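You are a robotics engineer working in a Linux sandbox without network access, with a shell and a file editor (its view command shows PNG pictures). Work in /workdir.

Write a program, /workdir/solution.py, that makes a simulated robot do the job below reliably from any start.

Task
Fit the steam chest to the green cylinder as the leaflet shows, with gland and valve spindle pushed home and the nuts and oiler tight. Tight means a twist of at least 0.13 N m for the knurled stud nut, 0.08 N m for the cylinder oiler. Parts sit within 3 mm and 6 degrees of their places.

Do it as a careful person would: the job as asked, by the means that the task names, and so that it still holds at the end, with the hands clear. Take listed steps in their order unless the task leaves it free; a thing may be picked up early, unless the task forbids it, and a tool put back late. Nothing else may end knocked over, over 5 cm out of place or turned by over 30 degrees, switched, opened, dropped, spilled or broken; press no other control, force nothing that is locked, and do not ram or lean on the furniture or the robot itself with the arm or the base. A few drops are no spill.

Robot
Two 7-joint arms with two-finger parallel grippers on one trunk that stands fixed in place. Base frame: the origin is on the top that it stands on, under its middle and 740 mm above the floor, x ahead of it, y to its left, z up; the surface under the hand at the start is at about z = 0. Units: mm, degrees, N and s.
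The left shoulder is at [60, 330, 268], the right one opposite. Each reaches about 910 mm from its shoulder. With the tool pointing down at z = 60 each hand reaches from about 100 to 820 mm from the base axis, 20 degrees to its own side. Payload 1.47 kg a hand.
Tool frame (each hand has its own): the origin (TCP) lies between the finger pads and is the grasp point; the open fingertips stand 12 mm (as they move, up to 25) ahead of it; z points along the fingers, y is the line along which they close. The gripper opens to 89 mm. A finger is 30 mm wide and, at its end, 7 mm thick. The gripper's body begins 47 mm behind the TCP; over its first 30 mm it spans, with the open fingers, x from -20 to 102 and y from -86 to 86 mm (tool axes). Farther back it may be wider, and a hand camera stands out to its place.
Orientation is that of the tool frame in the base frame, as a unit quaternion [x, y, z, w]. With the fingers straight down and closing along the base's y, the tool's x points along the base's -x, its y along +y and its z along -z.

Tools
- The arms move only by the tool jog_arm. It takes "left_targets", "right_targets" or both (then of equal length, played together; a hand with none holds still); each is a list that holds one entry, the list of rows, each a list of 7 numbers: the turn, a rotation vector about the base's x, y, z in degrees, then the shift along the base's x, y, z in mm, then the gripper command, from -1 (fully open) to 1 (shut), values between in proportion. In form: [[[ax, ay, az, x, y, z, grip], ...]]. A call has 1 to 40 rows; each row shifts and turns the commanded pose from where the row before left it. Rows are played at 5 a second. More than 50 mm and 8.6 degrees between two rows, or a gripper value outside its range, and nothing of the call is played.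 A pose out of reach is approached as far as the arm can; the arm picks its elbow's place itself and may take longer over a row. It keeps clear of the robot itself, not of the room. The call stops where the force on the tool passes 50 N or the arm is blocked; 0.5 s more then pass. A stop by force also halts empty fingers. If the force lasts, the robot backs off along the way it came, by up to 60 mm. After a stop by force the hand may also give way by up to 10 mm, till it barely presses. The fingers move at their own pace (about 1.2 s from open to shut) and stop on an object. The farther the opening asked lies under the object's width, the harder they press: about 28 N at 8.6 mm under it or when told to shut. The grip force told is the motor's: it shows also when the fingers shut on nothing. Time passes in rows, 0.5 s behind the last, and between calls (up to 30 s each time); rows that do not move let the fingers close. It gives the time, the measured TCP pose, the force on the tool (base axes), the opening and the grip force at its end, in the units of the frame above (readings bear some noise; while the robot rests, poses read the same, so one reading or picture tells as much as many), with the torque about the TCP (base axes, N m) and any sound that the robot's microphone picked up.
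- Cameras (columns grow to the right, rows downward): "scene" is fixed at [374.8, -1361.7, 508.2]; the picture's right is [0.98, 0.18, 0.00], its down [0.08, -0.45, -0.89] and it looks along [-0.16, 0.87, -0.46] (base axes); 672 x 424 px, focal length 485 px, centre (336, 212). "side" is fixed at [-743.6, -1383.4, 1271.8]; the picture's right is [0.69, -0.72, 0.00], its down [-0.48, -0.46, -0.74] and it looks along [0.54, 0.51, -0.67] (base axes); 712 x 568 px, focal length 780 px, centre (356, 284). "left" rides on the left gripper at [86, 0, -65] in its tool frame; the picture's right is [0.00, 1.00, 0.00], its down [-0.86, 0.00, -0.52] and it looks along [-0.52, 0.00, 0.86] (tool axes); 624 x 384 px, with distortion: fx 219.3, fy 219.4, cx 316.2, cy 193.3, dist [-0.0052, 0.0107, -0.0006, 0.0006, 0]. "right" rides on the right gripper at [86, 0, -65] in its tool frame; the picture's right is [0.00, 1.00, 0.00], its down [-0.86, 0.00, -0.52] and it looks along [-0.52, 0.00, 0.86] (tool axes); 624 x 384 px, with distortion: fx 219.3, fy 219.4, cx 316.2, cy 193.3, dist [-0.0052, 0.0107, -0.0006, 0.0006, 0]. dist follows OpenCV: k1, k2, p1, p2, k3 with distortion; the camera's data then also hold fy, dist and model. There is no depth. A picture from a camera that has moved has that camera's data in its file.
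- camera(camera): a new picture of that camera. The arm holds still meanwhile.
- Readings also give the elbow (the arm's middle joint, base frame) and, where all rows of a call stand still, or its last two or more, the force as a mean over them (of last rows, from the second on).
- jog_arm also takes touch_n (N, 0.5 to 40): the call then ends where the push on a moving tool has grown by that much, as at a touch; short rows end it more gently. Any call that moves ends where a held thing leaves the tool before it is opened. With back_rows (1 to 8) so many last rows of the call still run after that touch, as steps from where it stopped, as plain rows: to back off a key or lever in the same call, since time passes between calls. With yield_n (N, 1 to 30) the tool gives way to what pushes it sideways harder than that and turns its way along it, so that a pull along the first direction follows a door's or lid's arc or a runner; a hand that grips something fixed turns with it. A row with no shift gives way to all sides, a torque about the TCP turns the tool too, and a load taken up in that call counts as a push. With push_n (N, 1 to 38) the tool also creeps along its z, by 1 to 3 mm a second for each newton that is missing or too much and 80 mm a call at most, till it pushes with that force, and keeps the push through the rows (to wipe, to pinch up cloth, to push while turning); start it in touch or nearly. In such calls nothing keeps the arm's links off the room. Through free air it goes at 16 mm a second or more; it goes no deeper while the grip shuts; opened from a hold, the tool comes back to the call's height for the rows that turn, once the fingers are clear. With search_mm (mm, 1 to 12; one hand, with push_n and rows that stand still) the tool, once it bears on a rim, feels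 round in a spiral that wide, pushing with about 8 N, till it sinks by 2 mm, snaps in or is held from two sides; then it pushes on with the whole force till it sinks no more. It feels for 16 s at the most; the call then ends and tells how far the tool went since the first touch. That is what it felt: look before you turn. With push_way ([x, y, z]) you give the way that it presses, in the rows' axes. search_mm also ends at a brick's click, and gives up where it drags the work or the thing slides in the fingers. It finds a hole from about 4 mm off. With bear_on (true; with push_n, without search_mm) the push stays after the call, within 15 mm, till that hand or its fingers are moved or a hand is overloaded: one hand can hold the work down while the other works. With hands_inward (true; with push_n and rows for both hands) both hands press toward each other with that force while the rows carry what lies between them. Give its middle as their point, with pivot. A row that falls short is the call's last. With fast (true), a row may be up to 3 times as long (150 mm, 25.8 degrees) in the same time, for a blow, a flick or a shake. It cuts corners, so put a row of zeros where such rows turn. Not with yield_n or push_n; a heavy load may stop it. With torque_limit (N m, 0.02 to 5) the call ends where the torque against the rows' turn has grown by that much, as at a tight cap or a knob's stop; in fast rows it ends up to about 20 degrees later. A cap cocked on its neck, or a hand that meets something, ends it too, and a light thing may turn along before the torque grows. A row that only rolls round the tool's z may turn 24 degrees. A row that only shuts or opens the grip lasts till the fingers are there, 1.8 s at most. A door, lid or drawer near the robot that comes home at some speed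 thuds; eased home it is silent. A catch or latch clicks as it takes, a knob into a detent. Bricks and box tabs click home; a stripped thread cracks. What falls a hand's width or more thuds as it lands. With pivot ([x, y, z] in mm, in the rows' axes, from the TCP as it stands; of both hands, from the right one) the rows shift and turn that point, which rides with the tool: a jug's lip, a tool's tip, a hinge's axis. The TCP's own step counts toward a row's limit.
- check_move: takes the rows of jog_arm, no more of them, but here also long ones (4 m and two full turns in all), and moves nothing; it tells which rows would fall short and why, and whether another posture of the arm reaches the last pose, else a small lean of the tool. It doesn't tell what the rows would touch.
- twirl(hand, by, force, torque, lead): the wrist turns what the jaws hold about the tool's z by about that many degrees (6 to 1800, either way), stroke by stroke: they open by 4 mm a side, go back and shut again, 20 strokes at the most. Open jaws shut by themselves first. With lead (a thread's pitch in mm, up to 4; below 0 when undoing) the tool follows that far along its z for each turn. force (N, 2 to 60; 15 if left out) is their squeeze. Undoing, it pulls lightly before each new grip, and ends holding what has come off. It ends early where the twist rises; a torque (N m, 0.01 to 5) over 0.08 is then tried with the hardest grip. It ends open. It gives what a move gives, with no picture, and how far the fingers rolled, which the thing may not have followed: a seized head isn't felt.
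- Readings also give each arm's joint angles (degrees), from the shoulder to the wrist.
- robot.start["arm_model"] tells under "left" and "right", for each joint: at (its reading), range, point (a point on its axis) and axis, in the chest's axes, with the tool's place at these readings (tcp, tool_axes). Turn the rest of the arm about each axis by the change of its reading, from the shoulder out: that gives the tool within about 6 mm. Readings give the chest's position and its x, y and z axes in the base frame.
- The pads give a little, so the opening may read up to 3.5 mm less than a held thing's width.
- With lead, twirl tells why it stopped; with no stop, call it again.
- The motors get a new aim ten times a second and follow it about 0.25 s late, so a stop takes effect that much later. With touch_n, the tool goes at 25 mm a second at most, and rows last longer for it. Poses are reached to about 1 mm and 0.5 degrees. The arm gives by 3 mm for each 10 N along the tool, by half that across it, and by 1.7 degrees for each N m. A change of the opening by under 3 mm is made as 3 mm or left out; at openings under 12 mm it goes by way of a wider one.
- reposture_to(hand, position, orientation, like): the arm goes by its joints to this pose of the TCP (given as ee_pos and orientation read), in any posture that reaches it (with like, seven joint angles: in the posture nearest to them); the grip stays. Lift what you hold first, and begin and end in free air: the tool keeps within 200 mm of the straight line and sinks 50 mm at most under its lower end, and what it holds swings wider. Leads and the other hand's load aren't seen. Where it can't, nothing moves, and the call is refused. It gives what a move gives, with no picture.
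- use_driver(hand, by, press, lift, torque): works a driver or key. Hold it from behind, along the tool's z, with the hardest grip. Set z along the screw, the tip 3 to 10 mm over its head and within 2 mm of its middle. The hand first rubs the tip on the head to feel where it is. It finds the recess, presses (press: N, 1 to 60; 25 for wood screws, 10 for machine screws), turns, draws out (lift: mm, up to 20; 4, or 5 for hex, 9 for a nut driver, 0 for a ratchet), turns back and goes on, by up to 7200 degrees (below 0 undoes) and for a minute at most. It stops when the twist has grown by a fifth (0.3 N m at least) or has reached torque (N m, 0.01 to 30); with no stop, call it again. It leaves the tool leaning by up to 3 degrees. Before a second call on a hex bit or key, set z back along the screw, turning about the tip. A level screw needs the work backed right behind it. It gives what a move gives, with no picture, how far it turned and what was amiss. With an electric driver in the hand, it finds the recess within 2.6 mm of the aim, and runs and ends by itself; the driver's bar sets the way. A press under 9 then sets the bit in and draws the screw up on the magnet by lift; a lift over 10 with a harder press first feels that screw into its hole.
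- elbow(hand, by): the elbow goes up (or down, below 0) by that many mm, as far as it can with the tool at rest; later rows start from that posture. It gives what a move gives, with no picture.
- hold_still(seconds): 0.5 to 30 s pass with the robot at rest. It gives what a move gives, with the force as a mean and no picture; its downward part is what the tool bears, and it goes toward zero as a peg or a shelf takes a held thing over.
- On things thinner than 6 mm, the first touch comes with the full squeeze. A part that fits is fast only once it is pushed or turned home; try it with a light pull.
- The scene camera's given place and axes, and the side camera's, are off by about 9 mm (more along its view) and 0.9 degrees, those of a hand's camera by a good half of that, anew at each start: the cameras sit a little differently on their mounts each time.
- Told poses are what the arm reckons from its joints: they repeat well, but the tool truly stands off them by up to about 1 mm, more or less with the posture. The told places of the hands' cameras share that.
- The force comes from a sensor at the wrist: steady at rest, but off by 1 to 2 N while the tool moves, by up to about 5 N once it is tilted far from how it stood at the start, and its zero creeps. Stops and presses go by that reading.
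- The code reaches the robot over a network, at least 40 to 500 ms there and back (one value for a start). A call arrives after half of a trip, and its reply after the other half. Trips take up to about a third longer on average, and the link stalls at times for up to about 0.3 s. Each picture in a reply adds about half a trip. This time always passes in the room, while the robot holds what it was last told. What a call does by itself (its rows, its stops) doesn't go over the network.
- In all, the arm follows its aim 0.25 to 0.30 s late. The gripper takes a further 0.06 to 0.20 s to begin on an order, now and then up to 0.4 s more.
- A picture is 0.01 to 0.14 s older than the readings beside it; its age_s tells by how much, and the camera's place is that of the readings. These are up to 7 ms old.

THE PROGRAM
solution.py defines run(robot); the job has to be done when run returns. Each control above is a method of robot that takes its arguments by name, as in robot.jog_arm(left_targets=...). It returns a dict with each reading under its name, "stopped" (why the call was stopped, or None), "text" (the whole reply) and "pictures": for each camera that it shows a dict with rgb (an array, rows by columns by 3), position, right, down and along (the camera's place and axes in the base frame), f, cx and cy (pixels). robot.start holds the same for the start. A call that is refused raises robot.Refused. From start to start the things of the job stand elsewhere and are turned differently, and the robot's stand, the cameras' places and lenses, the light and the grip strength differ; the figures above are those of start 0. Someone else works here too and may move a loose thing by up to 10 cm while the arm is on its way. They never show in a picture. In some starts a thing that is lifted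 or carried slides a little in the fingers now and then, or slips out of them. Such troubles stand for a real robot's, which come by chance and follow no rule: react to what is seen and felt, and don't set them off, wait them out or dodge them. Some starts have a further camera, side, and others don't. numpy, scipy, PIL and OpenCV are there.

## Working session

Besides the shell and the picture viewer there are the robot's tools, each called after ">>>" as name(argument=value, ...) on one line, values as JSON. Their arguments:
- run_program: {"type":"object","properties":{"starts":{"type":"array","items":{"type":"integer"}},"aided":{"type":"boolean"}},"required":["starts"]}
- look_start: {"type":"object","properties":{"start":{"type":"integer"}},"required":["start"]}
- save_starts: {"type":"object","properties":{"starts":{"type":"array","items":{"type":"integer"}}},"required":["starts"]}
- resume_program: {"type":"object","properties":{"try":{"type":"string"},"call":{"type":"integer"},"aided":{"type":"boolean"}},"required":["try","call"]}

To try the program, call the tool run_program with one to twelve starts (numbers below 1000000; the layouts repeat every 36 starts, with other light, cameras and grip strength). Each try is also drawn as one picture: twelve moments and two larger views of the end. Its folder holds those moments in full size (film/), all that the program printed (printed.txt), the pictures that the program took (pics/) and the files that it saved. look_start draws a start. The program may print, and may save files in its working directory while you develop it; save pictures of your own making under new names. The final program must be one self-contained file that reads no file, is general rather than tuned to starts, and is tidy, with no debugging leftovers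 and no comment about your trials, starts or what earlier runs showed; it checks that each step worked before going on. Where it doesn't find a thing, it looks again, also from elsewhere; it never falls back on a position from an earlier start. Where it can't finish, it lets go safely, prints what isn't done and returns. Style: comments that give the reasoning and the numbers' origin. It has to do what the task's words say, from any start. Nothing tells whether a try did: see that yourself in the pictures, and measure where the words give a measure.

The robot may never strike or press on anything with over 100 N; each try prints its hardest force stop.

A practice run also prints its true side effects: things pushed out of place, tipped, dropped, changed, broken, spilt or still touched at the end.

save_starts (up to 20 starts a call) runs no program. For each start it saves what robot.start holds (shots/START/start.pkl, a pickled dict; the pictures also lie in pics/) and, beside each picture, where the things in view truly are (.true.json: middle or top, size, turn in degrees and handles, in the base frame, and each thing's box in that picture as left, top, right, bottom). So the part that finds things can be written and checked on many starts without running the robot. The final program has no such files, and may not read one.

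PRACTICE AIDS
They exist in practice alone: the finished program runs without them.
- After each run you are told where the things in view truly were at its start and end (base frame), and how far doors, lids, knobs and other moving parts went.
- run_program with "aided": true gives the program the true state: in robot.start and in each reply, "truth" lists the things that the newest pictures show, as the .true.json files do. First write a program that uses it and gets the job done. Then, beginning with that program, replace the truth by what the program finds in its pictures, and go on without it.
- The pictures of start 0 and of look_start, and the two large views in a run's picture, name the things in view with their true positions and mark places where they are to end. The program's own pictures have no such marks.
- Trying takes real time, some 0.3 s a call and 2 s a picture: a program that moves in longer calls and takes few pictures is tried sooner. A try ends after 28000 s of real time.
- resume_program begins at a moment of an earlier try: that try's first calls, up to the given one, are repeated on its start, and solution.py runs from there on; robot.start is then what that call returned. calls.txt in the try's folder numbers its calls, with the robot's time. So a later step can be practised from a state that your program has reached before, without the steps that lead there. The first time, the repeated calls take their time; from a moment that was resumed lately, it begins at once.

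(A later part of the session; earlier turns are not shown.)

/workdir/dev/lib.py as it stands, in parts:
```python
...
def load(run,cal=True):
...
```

```bash
cd /workdir; cat src/g_steps.py; cat dev/x3.py; cat dev/b.sh dev/run.py dev/shim.py dev/L dev/ed.py dev/lib.py; ls dev
```

```text
# ------------------------------------------------------------------------------------------
# The assembly
# ------------------------------------------------------------------------------------------
def any_yaw(place, step):
    return [pose(place, yaw) for yaw in range(0, 360, step)]


def any_roll(place):
    return [pose(place, roll=roll) for roll in range(0, 360, 60)]


# A step of the leaflet, in the cylinder's frame. The part goes to one of its seats along way,
# from lead mm before it, where it is still 4 to 6 mm clear. It counts as fitted within slack of
# its seat. One that is screwed on is turned until it takes the twist.
Step = collections.namedtuple("Step", "name kind seats way lead slack twist")
STEPS = [
    Step("the first gasket", "gasket", any_yaw(78 * Z, 180), -Z, 56, (2, 2, 1.5), 0),
    # The chest's window leaves the valve 1 mm on either side.
    Step("the slide valve", "valve", any_yaw(78 * Z, 180), -Z, 8, (1.3, 0.8, 1.3), 0),
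    Step("the chest", "chest", [pose(80 * Z)], -Z, 54, (2, 2, 1.5), 0),
    Step("the gland", "gland", any_roll((48, 0, 93)), -X, 18, (1.5, 2.5, 2.5), 0),
    Step("the valve spindle", "spindle", any_roll((62, 0, 93)), -X, 110, (1.5, 2.5, 2.5), 0),
    Step("the second gasket", "gasket", any_yaw(106 * Z, 180), -Z, 28, (2, 2, 2), 0),
    Step("the cover", "cover", any_yaw(108 * Z, 180), -Z, 26, (2, 2, 2), 0),
    *(Step(f"nut {number}", "nut", any_yaw(stud + 116 * Z, 30), -Z, 18, (2.5, 2.5, 2), 0.16)
      for number, stud in enumerate(STUDS, 1)),
    Step("the oiler", "oiler", any_yaw(124 * Z, 30), -Z, 13, (2.5, 2.5, 2), 0.11),
]


class Job(Bench):
    def measure_assembly(self, view, fresh=None):
        """Fit the cylinder and the parts on it, within their play; a fresh one may be farther
        off. The cylinder stands loose, so it is searched for if it is not where it was."""
        cylinder, others = self.cylinder, self.assembly() + self.loose()
        others += [view.arm.holding] * bool(view.arm.holding)
        spreads = {cylinder: [1.5, 1.5, 0.7, 0.1, 0.1, 0.7]}
        for part in self.assembly()[1:]:
            spreads[part] = [2, 2, 1, 2, 2, 2] if part is fresh else [0.3, 0.3, 0.1, 0.1, 0.1, 0.3]
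        level = pose(cylinder.pose[:3, 3], heading(cylinder.pose[:, 0])) @ inv(cylinder.pose)
        for thing in spreads:
            thing.pose = level @ thing.pose
        fit_edges([view], spreads, others)
        note("assembly", ps(self.cylinder.pose), [round(view.support(t, others), 2) for t in self.assembly()])

    def look_at_seat(self, arm, seat, grip, then=()):
        """A picture with the seat under the camera and any load out of the line of sight. The
        hand is turned as it is for fitting, so that the arm's errors are much the same."""
        at = self.cylinder.pose @ seat
        tool = rigid((at @ grip)[:3, :3], at[:3, 3]) @ pose((-45, 0, -80))
        self.go(arm, self.clear_of_ground(arm, tool), then)
        return arm.look()

    def tool_before(self, arm, step, seat, distance):
        """Where the tool is when its load is that far from its seat."""
        return self.cylinder.pose @ pose(-distance * step.way) @ seat @ inv(arm.in_hand)

    def distance_left(self, arm, step, seat):
        return float((seat - inv(self.cylinder.pose) @ arm.tool @ arm.in_hand)[:3, 3] @ step.way)

    def take_aim(self, arm, step, seat):
        """Carry the load to the start of its way, measuring it and the assembly as it nears."""
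        view = self.look_at_seat(arm, seat, inv(arm.in_hand), [
            self.tool_before(arm, step, seat, distance) for distance in (step.lead, 0)])
        for again in (step.way[2] == 0, False):     # a level way starts far from that view
            self.measure_load(view)
            self.measure_assembly(view)
            start = self.tool_before(arm, step, seat, step.lead)
            arm.move(moved(start, max(arm.aim[2, 3] - start[2, 3], 0) * Z), step=20)
            arm.way_out = start
            if not arm.move(start, step=5, touch_n=5):
                arm.true_up(start)
            if not again:
                break
            view = arm.look()

    def slide_in(self, arm, step, seat, stop):
        """Advance the load at 6 mm a second until it bears, or is stop mm from its seat. The
        play on the studs is 0.7 mm and the arm is no truer than that, so a part often catches;
        from there on it is steered by feel alone. Returns whether it got there."""
        way, zero = self.cylinder.pose[:3, :3] @ step.way, arm.wrench
        left, catches = self.distance_left(arm, step, seat), 0
        for _ in range(12):
            before = left
            arm.shift((left - (stop or -2)) * way, step=1.2, touch_n=3, touching=True)
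            arm.relax(zero, way)
            left = self.distance_left(arm, step, seat)
            note("slide", step.kind, round(left, 1), (arm.wrench - zero).ravel())
            catches = catches + 1 if left > before - 1 else 1
            # The distance is good to 2 mm or so; in doubt, a part is there if it goes no farther.
            arrived = left < stop + (1.8 if catches == 1 else 3.5)
            if arrived or catches > 4:
                break
            # Before it has entered, a part may be farther off than its play.
            arm.wiggle(way, 1.4 + 0.4 * (catches - 1) * (left > step.lead - 8))
            arm.relax(zero, way)
        if arrived and step.way[2] == 0:
            # Push it home, with half of the force that would shift the cylinder. Then ease
            # off, or it would spring back when let go.
            arm.press([arm.aim] * 6, 6, way)
            arm.shift(0.3 * min((arm.force - zero[0]) @ way, 0) * way, touching=True)
            note("eased", round(self.distance_left(arm, step, seat), 1), (arm.wrench - zero).ravel())
        return arrived

    def insert(self, plan, step, seat):
        """Bring the held part to its seat, or to the start of its thread, 5 mm above that."""
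        arm = plan.arm
        for _ in range(3):
            if arm.way_out is None:
                self.take_aim(arm, step, seat)
            if self.slide_in(arm, step, seat, 5 if step.twist else plan.lift):
                return
            self.withdraw(arm)
        raise Setback(f"the {step.kind} catches on its way in")

    def withdraw(self, arm):
        way = unit((arm.way_out - arm.aim)[:3, 3])
        arm.move(arm.way_out, step=3, touch_n=10, touching=True)
        arm.way_out = None

    def inspect(self, plan, part, step, seat):
        """Find a part that has been let go at its seat or on the way there. Returns its offset
        from the seat, or None if it is not there."""
        arm = plan.arm
        arm.opening = FULL_OPENING
        view = self.look_at_seat(arm, seat, plan.grip)
        part.seat, part.pose = seat, self.cylinder.pose @ seat
        self.measure_assembly(view, part)
        shift, degrees = difference(seat, inv(self.cylinder.pose) @ part.pose)
        note("seated", part.kind, shift, degrees, round(view.support(part, self.assembly()), 2),
             round(likeness(view, part, view.unhidden()), 2), ps(self.cylinder.pose))
        return shift

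    def screw_down(self, plan, step, seat):
        pass

    def fit(self, step):
        plan, seat = self.fetch(step.kind, step.seats, screwed=step.twist > 0)
        arm, part = plan.arm, plan.arm.holding
        for _ in range(4):
            self.insert(plan, step, seat)
            if step.twist:
                self.screw_down(plan, step, seat)
            part.pose, released = arm.tool @ arm.in_hand, arm.tool
            self.let_go(arm)
            offset = self.inspect(plan, part, step, seat)
            if (np.abs(offset) < step.slack).all():
                return
            # The part now shows where the middle between the pads really is.
            aside = np.clip((inv(part.pose @ plan.grip) @ released)[1, 3], -2, 2)
            plan = plan._replace(grip=plan.grip @ pose(aside * Y))
            part.seat, arm.opening = None, plan.opening
            self.go(arm, moved(part.pose @ plan.grip, HOVER * Z))
            self.grasp(plan, part)
            arm.way_out = self.tool_before(arm, step, seat, step.lead)
            again = self.tool_before(arm, step, seat, max(-offset @ step.way, 0) + 3)
            arm.move(again @ pose(), step=1, angle=1, touch_n=8, touching=True)
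            arm.shift(1.5 * step.way @ self.cylinder.pose[:3, :3].T, touching=True)
            arm.true_up(again)
        raise Setback(f"the {step.kind} does not stay in its place")
def screw_down(self, plan, step, seat):
    arm=plan.arm; part=arm.holding; n=sum(p.kind=='nut' for p in self.assembly()); ih=arm.in_hand
    def left(): return float((seat - inv(self.cylinder.pose) @ arm.tool @ ih)[:3, 3] @ step.way)
    def tw(): return float(-(arm.wrench[1]-T0)@arm.tool[:3,2])
    arm.holding=None; arm.grip(plan.width+8); F0,T0=arm.wrench; turned=0; t0=arm.reply['clock']
    if n in (1,3):
        for _ in range(3):
            r=arm.robot.twirl(hand=arm.side,by=1200,force=20,torque=step.twist,lead=0.8); arm.reply=r; arm.aim=arm.tool
            note('TWIRL',round(left(),1),[l for l in r['text'].split('\n') if not l.startswith(('left','right','chest','clock'))])
            if 'twist' in r['text'] and 'rose' in r['text']: break
        note('took',arm.reply['clock']-t0)
        return
    for stroke in range(12):
        arm.move(*arm.rolled(-160 - arm.roll), angle=24); arm.grip(0); log=[(arm.force-F0).round(1).tolist()]
        arm.relax(np.array([F0,T0]),-Z,False)
        if left()>0.5: arm.shift(-0.7*Z,touching=True)
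        for goal in ((-80,0,80,160) if n==0 else (160,)):
            b=arm.roll
            if step.kind=='oiler': stopped=arm.move(*[arm.aim@pose(yaw=a) for a in np.linspace(0,goal-arm.roll,41)[1:]],angle=24,torque_limit=0.06,touching=True)
            else: stopped=arm.move(*arm.rolled(goal-arm.roll),angle=24,torque_limit=0.08,touching=True)
            turned+=arm.roll-b; log.append(((arm.force-F0).round(1).tolist(),round(tw(),3)))
            if stopped: break
        note('stroke',round(turned),round(left(),1),arm.width,log,(stopped or '')[:50])
        if stopped:
            log=[]
            for _ in range(12):
                if tw()>step.twist or arm.roll>168: break
                b=arm.roll; arm.move(*arm.rolled(3),touching=True); turned+=arm.roll-b; log.append((round(float(turned),1),round(tw(),3)))
            note('tight',log)
            if tw()>step.twist: break
        arm.grip(plan.width+8)
    note('took',arm.reply['clock']-t0)
Job.screw_down=screw_down
#!/bin/bash
# b.sh [last step] [state file]
cd /workdir
{ cat src/*.py dev/shim.py $X; echo "LAST=${1:-99}"; if [ -n "$2" ]; then python -c "
import zlib,base64,sys; print('STATE=',base64.b64encode(zlib.compress(open('$2','rb').read())))"; else echo "STATE=None"; fi; cat dev/run.py; } > solution.py
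python -c "import ast;ast.parse(open('solution.py').read())" && wc -l solution.py
import traceback, base64
SPY=None
def note(*a):
    SPY.note('   #',*a)
def dump(job,k,spy):
    ix={id(t):i for i,t in enumerate(job.parts)}
    st=dict(k=k,cyl=job.cylinder.pose,parts=[(t.kind,t.pose,t.seat) for t in job.parts],stands=[(ix.get(id(p)),s.kind,s.pose) for p,s in job.stands.items()],heights=job.heights[::5,::5].astype(np.uint8),bore=job.bore_known,
      arms=[{n:getattr(a,n) for n in ('told_mount','mount_error','mat_colour','aim','landings','opening','parked','shoulder','roll_sign')} for a in job.arms])
    pickle.dump(st,open('s%02d_%d.pkl'%(k,spy.n),'wb'))
def restore(robot,st):
    job=Job.__new__(Job); job.arms=[]
    for side,d in zip(('left','right'),st['arms']):
        a=Arm.__new__(Arm); a.__dict__.update(d); a.robot=robot; a.side=side; a.holding=a.in_hand=a.way_out=a.taken_from=None; a.calibrated=True; job.arms.append(a)
    r=robot.hold_still(seconds=.5)
    for a in job.arms: a.reply=r
    job.left,job.right=job.arms; job.columns=[Thing("column", pose(foot * (1, 1, 0))) for foot in (job.left.shoulder, job.right.shoulder, ORIGIN)]
    job.cylinder=Thing('cylinder',st['cyl']); job.parts=[]
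    for k,p,s in st['parts']: t=Thing(k,p); t.seat=s; job.parts.append(t)
    job.stands={(job.parts[i] if i is not None else n):Thing(k,p) for n,(i,k,p) in enumerate(st['stands'])}; job.heights=np.kron(st['heights'],np.ones((5,5))).astype(np.float32); job.bore_known=st['bore']
    return job
def run(robot):
    global SPY
    SPY=spy=Spy(robot); first=0
    if STATE:
        import zlib; st=pickle.loads(zlib.decompress(base64.b64decode(STATE))); job=restore(spy,st); first=st['k']
    else: job=Job(spy)
    spy.arms={a.side:a for a in job.arms}; spy.job=job
    try:
        for k,(name,f,*args) in list(enumerate(job.steps() if hasattr(job,'steps') else [('set up',job.set_up)]+[(s.name,job.fit,s) for s in STEPS]))[first:LAST]:
            if k: dump(job,k,spy)
            spy.note('=====',k,name,'cpu %.0f real %.0f'%(_time.process_time(),_time.time()-spy.t0))
            for attempt in range(3):
                try: f(*args); break
                except Setback as e:
                    print(k,name,':',e,spy.n); note('SETBACK',e)
                    if attempt==2: raise
                    try: job.recover(e)
                    except Setback as e2: print(' recover:',e2); note('SETBACK2',e2)
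        for a in job.arms: job.park(a)
        print('done',round(spy.clock),'s; real',round(_time.time()-spy.t0),'cpu',round(_time.process_time()))
    except Exception as e:
        spy.note(traceback.format_exc()); print('FAIL',k,name,repr(e),round(spy.clock))


# ---- dev shim ----
import pickle, time as _time, os as _os
np.set_printoptions(precision=2, suppress=True, linewidth=170)
def ps(m): return np.r_[m[:3,3],Rotation.from_matrix(m[:3,:3]).as_euler('ZYX',degrees=True)]
def tp(m): return np.r_[m[:3,3],attitude(m)]
KIND={'green cylinder':'cylinder','copper gasket':'gasket','slide valve':'valve','steam chest':'chest','brass gland':'gland','valve spindle':'spindle','chest cover':'cover','knurled stud nut':'nut','cylinder oiler':'oiler'}
def from_truth(t):
    k=KIND.get(t['name'])
    if not k: return None
    R=pose(yaw=t['yaw'])
    if k=='oiler' and t['tilt']>45: R=pose(yaw=t['yaw']+180,pitch=86)
    mid=SHAPES[k].middle if k!='cylinder' else np.array([19,0,65])
    R[:3,3]=np.array(t['centre'])-R[:3,:3]@mid
    return Thing(k,R)
class Spy:
    def __init__(s,r):
        s.r=r; s.start=r.start; s.Refused=r.Refused; s.n=0; s.log=open('log.txt','w'); s.truth=r.start.get('truth',[]); s.clock=0; s.t0=_time.time(); s.arms={}; s.npic=0; s.job=None
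    def note(s,*a): print(*a,file=s.log,flush=True)
    def __getattr__(s,name):
        f=getattr(s.r,name)
        def call(**k):
            s.n+=1
            try: r=f(**k)
            except s.Refused as e:
                s.note(s.n,name,'REFUSED',e); raise
            s.clock=r.get('clock',s.clock)
            if r.get('truth'): s.truth=r['truth']
            h=k.get('hand') or k.get('camera') or ('left' if 'left_targets' in k else 'right')
            o={a:(np.round(b,2).tolist() if not isinstance(b,(str,bool)) else b) for a,b in k.items() if 'targets' not in a and a not in('hand','camera')}
            if name=='camera':
                a=s.arms.get(h); s.npic+=1
                d={'picture':r['pictures'][h],'truth':r.get('truth'),'side':h}
                if a: d.update(width=a.width,told_mount=a.told_mount,mount_error=a.mount_error,holding=a.holding and a.holding.kind,in_hand=a.in_hand)
                j=getattr(s,'job',None)
                if j and j.cylinder: d['things']=[(t.kind,t.pose,t.seat) for t in [j.cylinder]+j.parts]
                ok,png=cv2.imencode('.png',d['picture']['rgb']); d['picture']=dict(d['picture'],rgb=png)
                pickle.dump(d,open('v%04d.pkl'%s.n,'wb')); s.note(s.n,'camera',h)
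            elif name=='check_move': s.note(s.n,'check',h,len(k[h+'_targets'][0]),r['text'][:170].replace('\n',' '))
            elif h+'_ee_pos' in r:
                m=rigid(Rotation.from_quat(r[h+'_orientation']).as_matrix(),r[h+'_ee_pos']); a=s.arms.get(h)
                ex=[l for l in r['text'].split('\n') if not l.startswith(('left','right','chest','clock','stopped','stops so','joints allow'))]
                s.note(s.n,'%.0fs'%s.clock,name[:5],h[0],len(k[h+'_targets'][0]) if h+'_targets' in k else '',o or '',tp(m).round(1),'e',(m[:3,3]-a.aim[:3,3]).round(1) if a else '','F',r[h+'_force'],'T',r[h+'_wrist_torque'],'w',r[h+'_width'],'J7',r[h+'_joint angles'][6],(r['stopped'] or '')[:100],ex or '')
            return r
        return call
#!/bin/bash
# L run from-pattern [width] : log from a step on, without checks
awk -v p="===== $2 " 'index($0,p)==1{f=1} f' /workdir/runs/$1/log.txt | grep -v "every row is in reach" | sed 's/the force on the tool changed by as much as was asked.*/TOUCH/; s/ (\(left\|right\) hand)//; s/jog_a //; s/, /,/g; s/  */ /g' | cut -c1-${3:-200}
def sub(f,a,b,n=1):
    f='/workdir/src/'+f; s=open(f).read(); assert a in s,(f,a); open(f,'w').write(s.replace(a,b,n))
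def between(f,a,b,new):
    f='/workdir/src/'+f; s=open(f).read(); i=s.index(a); j=s.index(b,i) if b else len(s); open(f,'w').write(s[:i]+new+s[j:])
A,B,C,D,E,F,G='a_shapes.py b_edges.py c_find.py d_motion.py e_plan.py f_job.py g_steps.py'.split()
import glob,pickle,sys,os,json,time
src=''.join(open(f).read() for f in sorted(glob.glob('/workdir/src/*.py')))
open('/tmp/prog.py','w').write(src)
exec(compile(src,'/tmp/prog.py','exec'))
np.set_printoptions(precision=2,suppress=True,linewidth=170)
MOUNT=rigid(Rotation.from_matrix(np.array([[0,1,0],[-.857,0,-.515],[-.515,0,.857]]).T).as_matrix(),[86,0,-65])
class FakeArm:
    def __init__(s,side='right',width=89): s.side=side; s.width=width; s.told_mount=MOUNT; s.mount_error=np.eye(4); s.mat_colour=np.array([-0.25,0,4.4])
def ypr(m):
    return Rotation.from_matrix(m[:3,:3]).as_euler('ZYX',degrees=True)
def ps(m): return np.r_[m[:3,3],ypr(m)]
def overlay(v,things,k=4,pad=10,others=(),wire=False,box=None,txt=None):
    U=[];W=[]
    for t in things:
        P,T=v.visible_edges(t,list(things)+list(others)); U.append(v.pixels(apply(t.pose,P))); W.append(v.pixels(apply(t.pose,t.shape.corners)))
    u=np.vstack(U); w=np.vstack(W)
    a=np.clip(w.min(0).astype(int)-pad,0,v.size-8); b=np.clip(w.max(0).astype(int)+pad,a+8,v.size)
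    if box is not None: a=np.array(box[:2]); b=np.array(box[2:])
    if k is None: k=max(1,min(8,int(min(470/(b-a)[0],470/(b-a)[1])*4)/4))
    im=cv2.resize(v.rgb[a[1]:b[1],a[0]:b[0],::-1],None,fx=k,fy=k,interpolation=cv2.INTER_CUBIC)
    if wire:
        for t in things:
            for c,C,_ in t.shape.solids:
                h=cv2.convexHull((((v.pixels(apply(t.pose,C))-a+.5)*k-.5)*16).astype(np.int32)); cv2.polylines(im,[h],True,(0,255,255),1,16,4)
    for p in (u-a+.5)*k-.5: cv2.circle(im,(int(p[0]*16),int(p[1]*16)),20,(0,0,255),-1,16,4)
    if txt: cv2.putText(im,txt,(3,14),0,.45,(255,255,255),1,16)
    return im
def grid(ims,nc,fn='/workdir/dev/m.png'):
    h=max(i.shape[0] for i in ims); w=max(i.shape[1] for i in ims)
    nr=-(-len(ims)//nc); M=np.zeros((nr*h,nc*w,3),np.uint8)
    for k,i in enumerate(ims): M[k//nc*h:k//nc*h+i.shape[0],k%nc*w:k%nc*w+i.shape[1]]=i
    cv2.imwrite(fn,M)
KIND={'green cylinder':'cylinder','copper gasket':'gasket','slide valve':'valve','steam chest':'chest','brass gland':'gland','valve spindle':'spindle','chest cover':'cover','knurled stud nut':'nut','cylinder oiler':'oiler'}
def from_truth(t):
    k=KIND.get(t['name'])
    if not k: return None
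    R=pose(yaw=t['yaw'])
    if k=='oiler' and t['tilt']>45: R=pose(yaw=t['yaw']+180,pitch=86)
    mid=SHAPES[k].middle if k!='cylinder' else np.array([19,0,65])
    R[:3,3]=np.array(t['centre'])-R[:3,:3]@mid
    return Thing(k,R)
def load(run,cal=True):
    A={'left':FakeArm('left'),'right':FakeArm('right')}; V=[]
    for f in sorted(glob.glob(f'/workdir/runs/{run}/v*.pkl')):
        d=pickle.load(open(f,'rb')); a=A[d['side']]; a.width=d.get('width',89); a.told_mount=d.get('told_mount',MOUNT)
        if 'mount_error' in d: a.mount_error=d['mount_error']
        p=dict(d['picture']); p['rgb']=cv2.imdecode(p['rgb'],1); v=View(p,a); v.d=d; v.n=int(f[-8:-4]); v.truth=[x for x in map(from_truth,d['truth'] or []) if x]; v.run=run; V.append(v)
    f=f'/workdir/runs/{run}/cal.pkl'
    if cal and os.path.exists(f):
        for h,m in pickle.load(open(f,'rb')).items(): A[h].mount_error=m
    return V,A
def world(V):
    o={}
    for v in V:
        for t in v.truth: o[(t.kind,tuple(t.centre.round()))]=t
    return list(o.values())
def note(*a): print('  #',*a)
def jobat(v):
    """a Job as it was when the picture was taken"""
    d=v.d; j=Job.__new__(Job); a=v.arm; a.mount_error=d['mount_error']; a.width=d['width']; a.in_hand=d['in_hand']; a.holding=None
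    j.arms=[a]; j.parts=[]; j.stands={}; j.heights=None; j.columns=[]; j.bore_known=False
    for k,p,s in d['things']:
        t=Thing(k,p); t.seat=s
        if k=='cylinder': j.cylinder=t
        else: j.parts.append(t)
    if d['holding']: a.holding=min([t for t in j.parts if t.kind==d['holding']],key=lambda t:norm(t.centre-v.tool[:3,3]))
    return j
def getv(run,n):
    return [v for v in load(run)[0] if v.n==n][0]
L
aid.py
b.sh
base0.py
base1.py
ed.py
handpic.py
lay.py
lib.py
m.png
m1.py
m2.py
m3.py
m4.py
m5.py
m6.py
m7.py
meas.py
mont.py
mp.py
n1.py
n2.py
n3.py
n4.py
pk2png.py
q1.py
q2.py
q3.py
q4.py
q5.py
q6.py
q7.py
q8.py
r1.py
r2.py
r3.py
r4.py
r5.py
r6.py
run.py
shim.py
t10.py
t11.py
t12.py
t13.py
t14.py
t15.py
t16.py
t17.py
t18.py
t19.py
t20.py
t21.py
t22.py
t24.py
t25.py
t26.py
t27.py
t28.py
t29.py
t30.py
t31.py
t32.py
t33.py
t34.py
t9.py
u1.py
u2.py
x1.py
x2.py
x3.py
```

```bash
cd /workdir; tail -22 src/a_shapes.py; head -6 src/b_edges.py; ls runs | tail -8; grep -h "stroke\|tight\|TWIRL\|took\|=====" runs/044_start5/log.txt | sed 's/, /,/g' | cut -c1-260
```

```text
    s.solid(None, [(side * x, y, z) for side in (-1, 1) for y in (-52, 52)
                   for x, z in ((21, -47), (30, -77), (40, -170))])
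    if whole:
        s.box(None, (74, 108), (-24, 24), (-100, -60))      # the camera
        s.box(None, (-63, -35), (-20, 20), (-122, -82))     # a box opposite it
        s.lathe(None, ORIGIN, Z, [(-290, 55), (-170, 46)], sides=8, outlined=False)
    return s


class Thing:
    def __init__(self, kind, at, shape=None):
        self.kind, self.pose = kind, at
        self.shape = shape or SHAPES[kind]
        self.seat = None        # once it is fitted: its place in the cylinder's frame
        self.score = 0.0        # how well it matched the picture in which it was found

    @property
    def centre(self):
        return apply(self.pose, self.shape.middle)

    def at(self, other_pose):
        return Thing(self.kind, other_pose, self.shape)


# ------------------------------------------------------------------------------------------
# Pictures, and poses from their edges
# ------------------------------------------------------------------------------------------
def camera_pose(picture):
042_start8
043_start8
044_start1
044_start37
044_start41
044_start44
044_start5
044_start56
===== 0 set up cpu 1 real 0
===== 1 the first gasket cpu 27 real 125
===== 2 the slide valve cpu 30 real 185
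===== 3 the chest cpu 32 real 239
===== 4 the gland cpu 35 real 323
===== 5 the valve spindle cpu 38 real 408
===== 6 the second gasket cpu 40 real 503
===== 7 the cover cpu 50 real 591
===== 8 nut 1 cpu 54 real 652
   # stroke 316 6.0 17.7 [[-1.2,2.6,0.1],([0.9,5.3,-0.1],0.02),([3.0,4.7,0.2],0.009),([4.0,2.1,0.1],0.009),([2.4,-0.3,-0.1],0.02)] 
   # stroke 629 5.6 17.7 [[-0.3,1.0,-0.1],([-0.1,2.7,1.2],0.001),([3.5,5.2,-0.1],0.01),([3.6,0.5,0.1],0.019),([3.0,1.1,-0.2],-0.01)] 
   # stroke 942 4.7 17.7 [[0.3,-1.1,0.2],([0.7,2.4,0.0],0.02),([3.9,4.3,0.0],0.021),([4.8,2.5,0.1],0.029),([2.8,0.4,0.0],0.009)] 
   # stroke 1254 4.3 17.7 [[-0.4,1.1,-0.2],([-0.9,2.3,2.3],0.021),([1.8,2.1,1.1],0.002),([4.0,1.5,-0.2],0.018),([3.0,0.4,0.0],-0.01)] 
   # stroke 1567 3.3 17.7 [[0.1,-0.5,-0.1],([0.8,3.2,-0.2],0.02),([3.0,4.3,-0.3],0.02),([4.1,0.4,0.0],0.019),([2.9,0.5,-0.1],0.008)] 
   # stroke 1880 2.7 17.7 [[-0.1,0.1,-0.1],([0.4,4.7,0.8],0.032),([5.1,4.7,-0.2],0.031),([3.5,0.2,-0.2],0.019),([1.8,-1.9,0.8],-0.019)] 
   # stroke 2136 2.2 17.7 [[-0.2,0.3,0.0],([0.4,2.7,-0.3],0.021),([3.5,5.2,0.0],0.03),([3.8,0.7,0.0],0.059),([1.3,-0.4,0.4],-0.08)] stopped in row 3 (right hand): the torque grew by 
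   # tight [(2139.1,0.11),(2142.1,0.15),(2145.1,0.111),(2147.9,0.131),(2150.8,0.129),(2153.5,0.131),(2156.4,0.1),(2159.7,0.091),(2162.3,0.131),(2165.4,0.111),(2168.4,0.121),(2171.6,0.152)]
   # stroke 2174 2.0 18.0 [[0.8,2.3,-0.1],([-0.1,-0.5,-0.1],-0.081)] stopped in row 2 (right hand): the torque grew by 
   # tight [(2176.4,0.121),(2179.3,0.099),(2182.2,0.13),(2185.5,0.1),(2188.6,0.121),(2191.3,0.12),(2194.1,0.11),(2197.1,0.131),(2200.4,0.131),(2203.3,0.121),(2206.7,0.11),(2209.5,0.08)]
   # stroke 2213 1.6 17.7 [[0.3,-1.4,0.1],([0.4,1.7,-0.1],-0.12)] stopped in row 2 (right hand): the torque grew by 
   # tight [(2216.0,0.14),(2218.7,0.14),(2221.8,0.1),(2224.8,0.11),(2228.3,0.13),(2231.2,0.08),(2233.7,0.11),(2236.8,0.14),(2239.7,0.15),(2242.7,0.15),(2245.6,0.12),(2248.7,0.1)]
   # stroke 2253 1.4 17.7 [[-0.8,1.0,-0.1],([-0.1,0.1,-0.1],-0.078)] stopped in row 2 (right hand): the torque grew by 
   # tight [(2255.4,0.14),(2258.3,0.12),(2261.3,0.1),(2264.4,0.12),(2267.3,0.13),(2270.2,0.04),(2273.1,0.12),(2275.9,0.14),(2279.3,0.11),(2282.3,0.16)]
   # took 184.89999999999998
===== 9 nut 2 cpu 58 real 1342
536 1044s twirl r  {'by': 1200,'force': 20,'torque': 0.16,'lead': 0.8} [273.8  55.3 149.   89.4   0.7  -0.8] e [ 0.2 -0.1 -1.2] F [0.4,0.5,-0.6] T [-0.08,0.06,0.02] w 28.1 J7 152.1  ['fingers rolled: 960.0','strokes: 6']
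   # TWIRL 5.2 ['fingers rolled: 960.0','strokes: 6']
537 1105s twirl r  {'by': 1200,'force': 20,'torque': 0.16,'lead': 0.8} [273.7  54.5 146.8  88.9   0.5  -1.5] e [-0.1 -0.8 -2.2] F [0.3,0.5,-0.7] T [-0.08,0.05,0.02] w 28.1 J7 153.3  ['fingers rolled: 900.0','strokes: 6']
   # TWIRL 3.1 ['fingers rolled: 900.0','strokes: 6']
538 1170s twirl r  {'by': 1200,'force': 20,'torque': 0.16,'lead': 0.8} [274.6  54.6 146.8 -10.6   1.3   0.7] e [0.9 0.1 0. ] F [0.4,0.5,-0.7] T [-0.09,0.06,0.01] w 27.5 J7 -107.3 the twist at the wrist rose to the torque asked for ['fingers rolled: 441.0','str
   # TWIRL 3.0 ['fingers rolled: 441.0','strokes: 8','stopped: the twist at the wrist rose to the torque asked for']
   # took 187.20000000000005
===== 10 nut 3 cpu 61 real 1646
   # stroke 284 5.5 17.7 [[1.1,-2.1,0.5],([1.1,-2.5,1.8],0.0)] 
   # stroke 536 4.9 18.0 [[0.8,2.7,-0.2],([2.9,-2.5,0.8],0.0)] 
   # stroke 789 4.2 17.7 [[0.7,1.8,0.0],([2.4,-1.8,1.5],-0.01)] 
   # stroke 1042 3.4 17.7 [[-0.2,-0.5,0.1],([0.8,-4.0,3.0],0.0)] 
   # stroke 1296 2.9 18.0 [[-0.2,-0.9,0.2],([0.0,-4.0,3.2],-0.01)] 
   # stroke 1549 2.1 18.0 [[0.2,-0.1,0.1],([1.4,-3.9,2.9],0.011)] 
   # stroke 1802 1.0 17.7 [[0.1,-0.8,-0.1],([2.1,-2.8,1.2],0.01)] 
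   # stroke 1917 0.5 17.7 [[-0.1,-1.0,0.0],([-2.6,-5.2,3.0],-0.03)] stopped in row 7 (right hand): the torque grew by 
   # tight [(1919.7,0.03),(1922.0,0.019),(1924.9,0.06),(1927.4,0.08),(1929.8,0.09),(1932.8,0.11),(1935.2,0.07),(1937.9,0.09),(1940.5,0.081),(1942.7,0.08),(1944.8,0.09),(1947.6,0.091)]
   # stroke 1949 0.5 18.0 [[0.6,-0.7,0.1],([0.0,-0.4,0.2],-0.121)] stopped in row 2 (right hand): the torque grew by 
   # tight [(1951.7,0.12),(1954.6,0.13),(1957.4,0.129),(1960.0,0.131),(1963.3,0.118),(1966.0,0.109),(1968.7,0.079),(1971.8,0.059),(1974.8,0.049),(1978.0,0.09),(1980.3,0.071),(1983.0,0.1)]
   # stroke 1986 0.2 17.7 [[0.5,-0.1,0.0],([-0.5,0.4,0.1],-0.13)] stopped in row 2 (right hand): the torque grew by 
   # tight [(1988.0,0.13),(1990.7,0.118),(1993.7,0.081),(1996.3,0.12),(1999.6,0.048),(2002.6,0.09),(2005.3,0.13),(2008.0,0.13),(2010.7,0.109),(2013.5,0.011),(2016.6,0.109),(2019.4,0.06)]
   # stroke 2024 -0.0 17.7 [[-0.9,2.5,0.0],([-0.5,1.2,0.1],-0.11)] stopped in row 2 (right hand): the torque grew by 
   # tight [(2027.1,0.129),(2030.0,0.078),(2032.5,0.139),(2035.4,0.13),(2038.1,0.129),(2041.2,0.089),(2044.1,0.089),(2047.0,0.148),(2050.0,0.178)]
   # took 166.39999999999986
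===== 11 nut 4 cpu 65 real 2067
694 1496s twirl r  {'by': 1200,'force': 20,'torque': 0.16,'lead': 0.8} [316.4  55.2 147.6  39.    0.8  -0.1] e [-0.7 -0.1 -2.2] F [0.2,1.1,-1.0] T [-0.17,0.03,0.02] w 28.1 J7 157.3  ['fingers rolled: 1100.0','strokes: 7']
   # TWIRL 3.9 ['fingers rolled: 1100.0','strokes: 7']
695 1557s twirl r  {'by': 1200,'force': 20,'torque': 0.16,'lead': 0.8} [316.5  55.4 145.4  38.8   1.   -0.6] e [ 0.1  0.2 -2.2] F [0.3,1.3,-1.2] T [-0.2,0.05,0.02] w 27.5 J7 158.1  ['fingers rolled: 900.0','strokes: 6']
   # TWIRL 1.7 ['fingers rolled: 900.0','strokes: 6']
696 1593s twirl r  {'by': 1200,'force': 20,'torque': 0.16,'lead': 0.8} [316.3  55.4 145.6 141.9  -0.4  -0.4] e [-0.2  0.   0.2] F [0.3,1.2,-1.2] T [-0.18,0.05,0.02] w 26.9 J7 66.9 the twist at the wrist rose to the torque asked for ['fingers rolled: 160.0','st
   # TWIRL 1.9 ['fingers rolled: 160.0','strokes: 4','stopped: the twist at the wrist rose to the torque asked for']
   # took 159.9000000000001
===== 12 the oiler cpu 68 real 2424
   # stroke 318 5.0 25.7 [[1.2,-2.3,0.4],([0.6,0.2,0.3],0.0)] 
   # stroke 633 4.6 25.7 [[0.4,-0.9,0.4],([-0.1,0.4,0.2],0.0)] 
   # stroke 948 4.4 25.2 [[0.8,-2.3,0.6],([-0.5,0.1,0.1],0.012)] 
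   # stroke 1055 4.0 25.7 [[-0.2,0.1,0.3],([-0.2,-0.2,0.5],-0.06)] stopped in row 15 (right hand): the torque grew by
   # tight [(1058.1,0.09),(1061.0,0.11)]
   # took 75.09999999999991
```

```bash
cd /workdir; for s in 1 44 56; do echo "--- $s"; grep -h "tight\|TWIRL\|took\|===== \(8\|9\|1[0-2]\)" runs/044_start$s/log.txt | sed 's/, /,/g; s/([0-9.]*,\([-0-9.]*\))/\1/g' | cut -c1-200; done; ls runs/044_start5 | grep -v "^v"; cat runs/044_start5/calls.txt | tail -3
```

```text
--- 1
===== 8 nut 1 cpu 48 real 661
   # tight [0.099,0.09,0.12,0.12,0.129,0.13,0.139,0.149,0.18]
   # took 109.10000000000002
===== 9 nut 2 cpu 51 real 966
   # TWIRL 3.2 ['fingers rolled: 1000.0','strokes: 7']
   # TWIRL 1.2 ['fingers rolled: 900.0','strokes: 6']
   # TWIRL 0.1 ['fingers rolled: 232.0','strokes: 5','stopped: the twist at the wrist rose to the torque asked for']
   # took 164.60000000000002
===== 10 nut 3 cpu 53 real 1198
   # tight [0.11,0.07,0.11,0.09,0.16,0.14,0.17]
   # took 104.50000000000011
===== 11 nut 4 cpu 56 real 1409
   # TWIRL 2.4 ['fingers rolled: 1200.0','strokes: 7']
   # TWIRL 0.8 ['fingers rolled: 930.0','strokes: 6']
   # TWIRL 0.2 ['fingers rolled: 21.0','strokes: 2','stopped: the twist at the wrist rose to the torque asked for']
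   # took 147.20000000000005
===== 12 the oiler cpu 63 real 1785
   # tight [0.12]
   # took 70.5
--- 44
===== 8 nut 1 cpu 85 real 975
   # tight [0.05,0.06,0.08,0.06,0.08,0.08,0.089,0.09,0.1,0.13,0.1,0.04]
   # tight [0.1,0.12,0.08,0.08,0.08,0.08,0.099,0.12,0.1,0.14,0.11,0.1]
   # tight [0.06,0.11,0.07,0.08,0.079,0.1,0.09,0.05,0.071,0.09,0.11,0.13]
   # tight [0.089,0.101,0.08,0.091,0.07,0.1,0.071,0.071,0.14,0.11,0.121,0.11]
   # tight [0.05,0.06,0.07,0.091,0.071,0.069,0.07,0.081,0.071,0.081,0.121,0.13]
   # took 175.79999999999995
===== 9 nut 2 cpu 89 real 1335
   # TWIRL 3.5 ['fingers rolled: 970.0','strokes: 6']
   # TWIRL -0.4 ['fingers rolled: 1060.0','strokes: 7']
   # TWIRL -1.7 ['fingers rolled: 183.0','strokes: 5','stopped: the twist at the wrist rose to the torque asked for']
   # took 175.79999999999995
===== 10 nut 3 cpu 92 real 1617
   # tight [0.05,0.11,0.08,0.13,0.07,0.11,0.11,0.11,0.16,0.18]
   # took 84.0
===== 11 nut 4 cpu 94 real 1821
   # TWIRL 2.5 ['fingers rolled: 940.0','strokes: 6']
   # TWIRL -0.4 ['fingers rolled: 890.0','strokes: 6']
   # TWIRL -2.3 ['fingers rolled: 310.0','strokes: 5','stopped: the twist at the wrist rose to the torque asked for']
   # took 161.5
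===== 12 the oiler cpu 97 real 2190
   # tight [0.09,0.11]
   # took 61.0
--- 56
===== 8 nut 1 cpu 50 real 579
   # tight [0.05,0.1,0.071,0.11,0.129,0.08,0.109,0.11,0.09,0.08,0.121,0.14]
   # tight [0.1,0.07,0.11,0.08,0.08,0.12,0.09,0.1,0.08,0.08,0.07,0.08]
   # tight [0.13,0.16,0.12,0.1,0.08,0.08,0.08,0.08,0.07,0.1,0.11,0.11]
   # tight [0.14,0.099,0.12,0.14,0.13,0.08,0.05,0.06,0.07,0.11,0.11,0.09]
   # tight [0.09,0.11,0.12,0.11,0.1,0.08,0.08,0.07,0.09,0.08,0.1,0.1]
   # tight [0.12,0.11,0.13,0.11,0.08,0.05,0.08,0.06,0.07,0.11,0.09,0.1]
   # took 179.19999999999993
===== 9 nut 2 cpu 54 real 1001
   # TWIRL 2.5 ['fingers rolled: 1100.0','strokes: 7']
   # TWIRL -1.7 ['fingers rolled: 1040.0','strokes: 9','stopped: the twist at the wrist rose to the torque asked for']
   # took 154.0
===== 10 nut 3 cpu 56 real 1208
   # tight [0.081,0.04,0.06,0.08,0.07,0.11,0.08,0.05,0.08]
   # tight [0.07,0.04,0.07,0.1,0.1,0.11,0.13,0.14,0.1,0.06,0.05,0.03]
   # tight [0.07,0.07,0.08,0.11,0.07,0.08,0.07,0.03,0.09,0.1,0.14,0.11]
   # tight [0.11,0.11,0.08,0.04,0.07,0.08,0.11,0.11,0.11,0.12,0.09,0.05]
   # tight [0.06,0.07,0.11,0.11,0.05,0.08,0.06,0.09,0.12,0.13,0.13,0.08]
   # tight [0.12,0.1,0.08,0.06,0.06,0.06,0.1,0.11,0.11,0.09,0.05,0.06]
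   # took 158.70000000000005
===== 11 nut 4 cpu 58 real 1551
   # TWIRL 2.4 ['fingers rolled: 1110.0','strokes: 7']
   # TWIRL 0.4 ['fingers rolled: 900.0','strokes: 6']
   # TWIRL -1.0 ['fingers rolled: 133.0','strokes: 4','stopped: the twist at the wrist rose to the torque asked for']
   # took 160.30000000000018
===== 12 the oiler cpu 61 real 1845
   # tight [0.09,0.1,0.11,0.13]
   # took 62.90000000000009
calls.txt
film
film.png
log.txt
pics
printed.txt
s01_48.pkl
s02_75.pkl
s03_119.pkl
s04_178.pkl
s05_217.pkl
s06_253.pkl
s07_296.pkl
s08_324.pkl
s09_516.pkl
s10_544.pkl
s11_673.pkl
s12_702.pkl
solution.py
765 1757.5 s camera
766 1758.4 s check_move
767 1765.1 s jog_arm
```

```bash
cd /workdir; cat > dev/w1.py <<'E'
import pickle,glob,sys
for run in sys.argv[1:]:
    f=sorted(glob.glob(f'/workdir/runs/{run}/v*.pkl'))[-1]
    d=pickle.load(open(f,'rb'))
    for t in d['truth']: print(t)
E
python dev/w1.py 044_start5 | cut -c1-330; sed -n '/===== 9 nut/,/===== 10 nut/p' runs/044_start5/log.txt | grep twirl | tail -1 | cut -c1-600; grep -n "tight" -B14 runs/044_start44/log.txt | sed -n 1,34p | cut -c1-190
```

```text
{'name': 'copper gasket', 'centre': [296.0, 15.0, 107.0], 'size': [96.0, 58.0, 2.0], 'yaw': -91.0, 'tilt': 0, 'foot_top_z': [106.0, 108.0]}
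{'name': 'steam chest', 'centre': [296.0, 16.0, 93.0], 'size': [96.0, 58.0, 26.0], 'yaw': -90.0, 'tilt': 0, 'foot_top_z': [80.0, 106.0]}
{'name': 'slide valve', 'centre': [295.0, 14.0, 89.0], 'size': [30.0, 28.0, 22.0], 'yaw': 90.0, 'tilt': 0, 'foot_top_z': [78.0, 100.0]}
{'name': 'brass gland', 'centre': [295.0, -35.0, 92.0], 'size': [26.0, 23.0, 20.0], 'yaw': -89.0, 'tilt': 12, 'foot_top_z': [80.0, 105.0]}
{'name': 'valve spindle', 'centre': [295.0, -8.0, 92.0], 'size': [128.0, 15.0, 15.0], 'yaw': -90.0, 'tilt': 26, 'foot_top_z': [81.0, 104.0]}
{'name': 'copper gasket', 'centre': [296.0, 15.0, 79.0], 'size': [96.0, 58.0, 2.0], 'yaw': 90.0, 'tilt': 0, 'foot_top_z': [78.0, 80.0]}
{'name': 'chest cover', 'centre': [296.0, 14.0, 121.0], 'size': [96.0, 58.0, 26.0], 'yaw': -90.0, 'tilt': 0, 'foot_top_z': [108.0, 134.0]}
{'name': 'cylinder oiler', 'centre': [296.0, 14.0, 145.0], 'size': [26.0, 26.0, 38.0], 'yaw': 166.0, 'tilt': 0, 'foot_top_z': [126.0, 164.0]}
{'name': 'knurled stud nut', 'centre': [274.0, -25.0, 122.0], 'size': [18.0, 18.0, 12.0], 'yaw': 30.0, 'tilt': 0, 'foot_top_z': [116.0, 128.0]}
{'name': 'knurled stud nut', 'centre': [274.0, 55.0, 122.0], 'size': [18.0, 18.0, 12.0], 'yaw': -31.0, 'tilt': 0, 'foot_top_z': [116.0, 128.0]}
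{'name': 'knurled stud nut', 'centre': [317.0, -25.0, 122.0], 'size': [18.0, 18.0, 12.0], 'yaw': 169.0, 'tilt': 0, 'foot_top_z': [116.0, 128.0]}
{'name': 'knurled stud nut', 'centre': [317.0, 55.0, 122.0], 'size': [18.0, 18.0, 12.0], 'yaw': 132.0, 'tilt': 0, 'foot_top_z': [116.0, 128.0]}
{'name': 'green cylinder', 'centre': [295.0, -4.0, 65.0], 'size': [162.0, 100.0, 130.0], 'yaw': -90.0, 'tilt': 0, 'foot_top_z': [0.0, 130.0]}
{'name': 'leaflet', 'centre': [610.0, 1.0, 133.0], 'size': [420.0, 193.0, 265.0], 'yaw': -90.0, 'tilt': 0, 'foot_top_z': [0.0, 265.0]}
{'name': 'steel spoke', 'centre': [256.0, 681.0, 22.0], 'size': [90.0, 16.0, 4.0], 'yaw': 1.0, 'tilt': 0, 'foot_top_z': [20.0, 24.0]}
{'name': 'steel spoke', 'centre': [256.0, 642.0, 22.0], 'size': [90.0, 16.0, 4.0], 'yaw': 0.0, 'tilt': 0, 'foot_top_z': [20.0, 24.0]}
538 1170s twirl r  {'by': 1200, 'force': 20, 'torque': 0.16, 'lead': 0.8} [274.6  54.6 146.8 -10.6   1.3   0.7] e [0.9 0.1 0. ] F [0.4, 0.5, -0.7] T [-0.09, 0.06, 0.01] w 27.5 J7 -107.3 the twist at the wrist rose to the torque asked for ['fingers rolled: 441.0', 'strokes: 8']
675-569 954s jog_a r 3 {'torque_limit': 0.08} [320.  -22.6 146.1  33.    0.2   0.5] e [-0.2 -0.   0.4] F [0.3, 0.6, 0.6] T [-0.1, -0.07, 0.05] w 18.0 J7 -113.8 stopped in row 3 (right hand):
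676-   # stroke 1914 2.7 18.0 [[1.7, -1.5, -0.4], ([0.8, 0.3, 0.0], 0.05)] stopped in row 3 (right hand): the torque grew by 
677-570 955s jog_a r 1  [320.  -22.6 146.1  30.    0.1   0.6] e [0. 0. 0.] F [-0.1, 0.5, 0.5] T [-0.05, -0.09, 0.05] w 18.0 J7 -110.9  
678-571 956s jog_a r 1  [320.  -22.6 146.1  27.1   0.    0.6] e [0. 0. 0.] F [-0.1, 0.9, 0.2] T [-0.1, -0.05, 0.06] w 18.0 J7 -108.2  
679-572 957s jog_a r 1  [319.9 -22.6 146.1  24.2   0.3   0.6] e [-0.1  0.   0. ] F [-0.3, 0.6, 0.7] T [-0.01, -0.1, 0.08] w 18.0 J7 -105.1  
680-573 958s jog_a r 1  [319.9 -22.6 146.1  21.    0.2   0.5] e [-0.1  0.   0. ] F [-0.3, 0.4, 0.8] T [-0.03, -0.04, 0.06] w 18.0 J7 -102.2  
681-574 958s jog_a r 1  [320.  -22.5 146.1  18.2   0.2   0.5] e [0.  0.1 0. ] F [-0.1, 0.2, 0.4] T [-0.02, -0.06, 0.08] w 18.0 J7 -99.5  
682-575 959s jog_a r 1  [320.1 -22.5 146.1  15.1   0.2   0.7] e [0.1 0.1 0. ] F [0.1, 0.9, 0.5] T [-0.06, -0.09, 0.08] w 18.0 J7 -96.5  
683-576 960s jog_a r 1  [320.1 -22.4 146.1  11.9  -0.3   0.5] e [0.1 0.2 0. ] F [-0.1, 0.6, 0.6] T [-0.07, -0.01, 0.09] w 18.0 J7 -93.8  
684-577 961s jog_a r 1  [319.9 -22.5 146.1   8.9   0.    0.5] e [-0.1  0.1  0. ] F [-0.2, 0.6, 0.4] T [-0.01, -0.05, 0.09] w 17.5 J7 -90.7  
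685-578 962s jog_a r 1  [319.8 -22.4 146.1   6.2   0.    0.5] e [-0.2  0.2  0. ] F [-0.1, 0.6, 0.4] T [-0.03, -0.03, 0.1] w 17.5 J7 -87.9  
686-579 962s jog_a r 1  [319.7 -22.4 146.1   3.3   0.1   0.5] e [-0.3  0.2  0. ] F [-0.5, 0.0, 0.4] T [0.0, -0.05, 0.13] w 17.5 J7 -85.1  
687-580 963s jog_a r 1  [319.7 -22.4 146.1   0.2   0.1   0.5] e [-0.3  0.2  0. ] F [-0.5, 0.0, 0.3] T [0.03, -0.09, 0.1] w 17.5 J7 -82.2  
688-581 964s jog_a r 1  [319.8 -22.3 146.1  -2.9  -0.4   0.4] e [-0.2  0.3  0. ] F [-0.6, 0.4, 0.5] T [-0.05, -0.04, 0.04] w 17.5 J7 -79.4  
689:   # tight [(1916.4, 0.05), (1919.1, 0.06), (1922.2, 0.08), (1925.1, 0.06), (1927.8, 0.08), (1930.8, 0.08), (1933.5, 0.089), (1936.6, 0.09), (1939.4, 0.1), (1942.2, 0.13), (1945.1, 0.1),
--
695-587 971s jog_a r 4 {'torque_limit': 0.08} [320.2 -22.6 145.9  69.5   0.5   0.2] e [0.2 0.  0.2] F [0.1, 0.3, 0.4] T [-0.05, -0.04, -0.1] w 17.5 J7 -149.0 stopped in row 2 (right hand): t
696-   # stroke 1956 2.4 17.5 [[1.2, 0.3, -0.3], ([0.6, 0.0, -0.2], -0.1)] stopped in row 2 (right hand): the torque grew by 
697-588 972s jog_a r 1  [320.3 -22.3 145.9  66.9   0.5   0.2] e [0.1 0.3 0. ] F [0.6, 0.6, 0.2] T [-0.02, -0.05, 0.1] w 18.0 J7 -146.4  
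698-589 973s jog_a r 1  [320.2 -22.3 145.9  63.9   0.6   0.1] e [0.  0.3 0. ] F [0.1, 0.3, 0.6] T [-0.02, -0.05, 0.12] w 18.0 J7 -143.5  
699-590 974s jog_a r 1  [320.4 -22.3 145.8  60.9   0.3   0.5] e [ 0.2  0.3 -0.1] F [-0.1, 0.2, 0.3] T [-0.04, -0.07, 0.08] w 18.0 J7 -140.9  
700-591 975s jog_a r 1  [320.3 -22.4 145.8  57.8   0.5   0.4] e [ 0.1  0.2 -0.1] F [0.0, 0.7, 0.1] T [-0.03, -0.07, 0.08] w 18.0 J7 -137.8  
701-592 975s jog_a r 1  [320.3 -22.3 145.8  54.9   0.5   0.2] e [ 0.1  0.3 -0.1] F [-0.1, 0.7, 0.7] T [-0.03, -0.05, 0.08] w 18.0 J7 -134.9  
702-593 976s jog_a r 1  [320.3 -22.3 145.8  52.1   0.5   0.3] e [ 0.1  0.3 -0.1] F [0.2, 0.4, 0.3] T [0.0, -0.11, 0.08] w 17.5 J7 -132.1  
703-594 977s jog_a r 1  [320.4 -22.2 145.8  48.8   0.5   0.3] e [ 0.2  0.4 -0.1] F [0.0, -0.2, 0.5] T [0.04, -0.03, 0.1] w 17.5 J7 -129.0  
704-595 978s jog_a r 1  [320.4 -22.2 145.8  46.2   0.6   0.2] e [ 0.2  0.4 -0.1] F [-0.6, 0.7, 0.5] T [-0.06, -0.11, 0.12] w 17.5 J7 -126.3  
705-596 979s jog_a r 1  [320.5 -22.2 145.8  43.1   0.1   0.5] e [ 0.3  0.4 -0.1] F [-0.4, 0.4, 0.3] T [-0.07, -0.03, 0.1] w 17.5 J7 -123.6  
706-597 980s jog_a r 1  [320.5 -22.2 145.8  40.1   0.2   0.5] e [ 0.3  0.4 -0.1] F [-0.4, 0.1, 0.4] T [-0.02, -0.07, 0.14] w 17.5 J7 -120.6  
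707-598 980s jog_a r 1  [320.7 -22.  145.8  37.1   0.3   0.5] e [ 0.5  0.6 -0.1] F [0.0, 0.7, 0.5] T [-0.02, -0.09, 0.11] w 18.0 J7 -117.7  
708-599 981s jog_a r 1  [320.7 -22.  145.8  34.    0.3   0.5] e [ 0.5  0.6 -0.1] F [0.2, 0.3, 0.6] T [-0.04, -0.08, 0.1] w 18.0 J7 -114.8  
709:   # tight [(1958.1, 0.1), (1961.0, 0.12), (1963.6, 0.08), (1966.7, 0.08), (1969.6, 0.08), (1972.4, 0.08), (1975.5, 0.099), (1978.2, 0.12), (1980.9, 0.1), (1983.9, 0.14), (1986.8, 0.11),
--
714-604 987s jog_a r 4 {'torque_limit': 0.08} [320.4 -22.1 146.2  76.4   0.6   0.2] e [-0.2  0.2  0.3] F [-0.8, 1.2, 0.2] T [-0.05, -0.08, -0.06] w 17.5 J7 -155.8 stopped in row 2 (right han
715-   # stroke 1992 2.7 17.5 [[-0.7, 0.1, -0.5], ([-0.3, 0.9, -0.4], -0.06)] stopped in row 2 (right hand): the torque grew by 
```

```bash
cd /workdir; for d in runs/0[34]*; do [ -f $d/log.txt ] || continue; n=$(grep -c "=====" $d/log.txt); s=$(grep "SETBACK " $d/log.txt | sed 's/ *# SETBACK //' | cut -c1-42 | tr '\n' ';'); echo "$(basename $d) steps=$n $s"; done | grep -v "steps=0" | cut -c1-220
```

```text
036_start1 steps=5 
036_start13 steps=4 
036_start5 steps=3 
036_start8 steps=3 
037_start1 steps=2 
037_start13 steps=2 
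037_start20 steps=2 
037_start5 steps=2 
038_start1 steps=5 the gland catches 12 mm short of its seat;the gland catches 13 mm short of its seat;the gland catches 14 mm short of its seat;
038_start13 steps=6 the chest catches 27 mm short of its seat;the spindle could not be made out from clo;the spindle could not be made out from clo;the spindle could not be made out from clo;
038_start20 steps=4 the chest slipped out of the fingers;the arm fell short of its aim;no chest is to be seen;
038_start5 steps=2 the gasket slipped out of the fingers;neither arm can get at the gasket;neither arm can get at the gasket;
038_start8 steps=8 the arm fell short of its aim;the arm fell short of its aim;the arm fell short of its aim;
039_start13 steps=2 neither arm can get at the gasket;neither arm can get at the gasket;neither arm can get at the gasket;
039_start8 steps=4 
040_start8 steps=1 
041_start8 steps=1 
042_start1 steps=6 the arm fell short of its aim;the arm fell short of its aim;the arm fell short of its aim;
042_start20 steps=2 the gasket slipped out of the fingers;the gasket catches on its way in;the gasket slipped out of the fingers;
042_start5 steps=3 the valve does not stay in its place;the valve does not stay in its place;the valve does not stay in its place;
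042_start8 steps=7 the gasket slipped out of the fingers;neither arm can get at the gasket;neither arm can get at the gasket;
043_start8 steps=2 the arm fell short of its aim;the cover catches on its way in;the nut was not where it had been;the hand met something;the arm fell short of its aim;
044_start1 steps=13 the fingers did not close on the nut as th;
044_start37 steps=2 neither arm can get at the gasket;neither arm can get at the gasket;neither arm can get at the gasket;
044_start41 steps=7 neither arm can get at the gasket;neither arm can get at the gasket;neither arm can get at the gasket;
044_start44 steps=13 the chest does not stay in its place;the fingers did not close on the gland as ;the arm fell short of its aim;the fingers met something on the way to th;
044_start5 steps=13 the chest slipped out of the fingers;
044_start56 steps=13 
```

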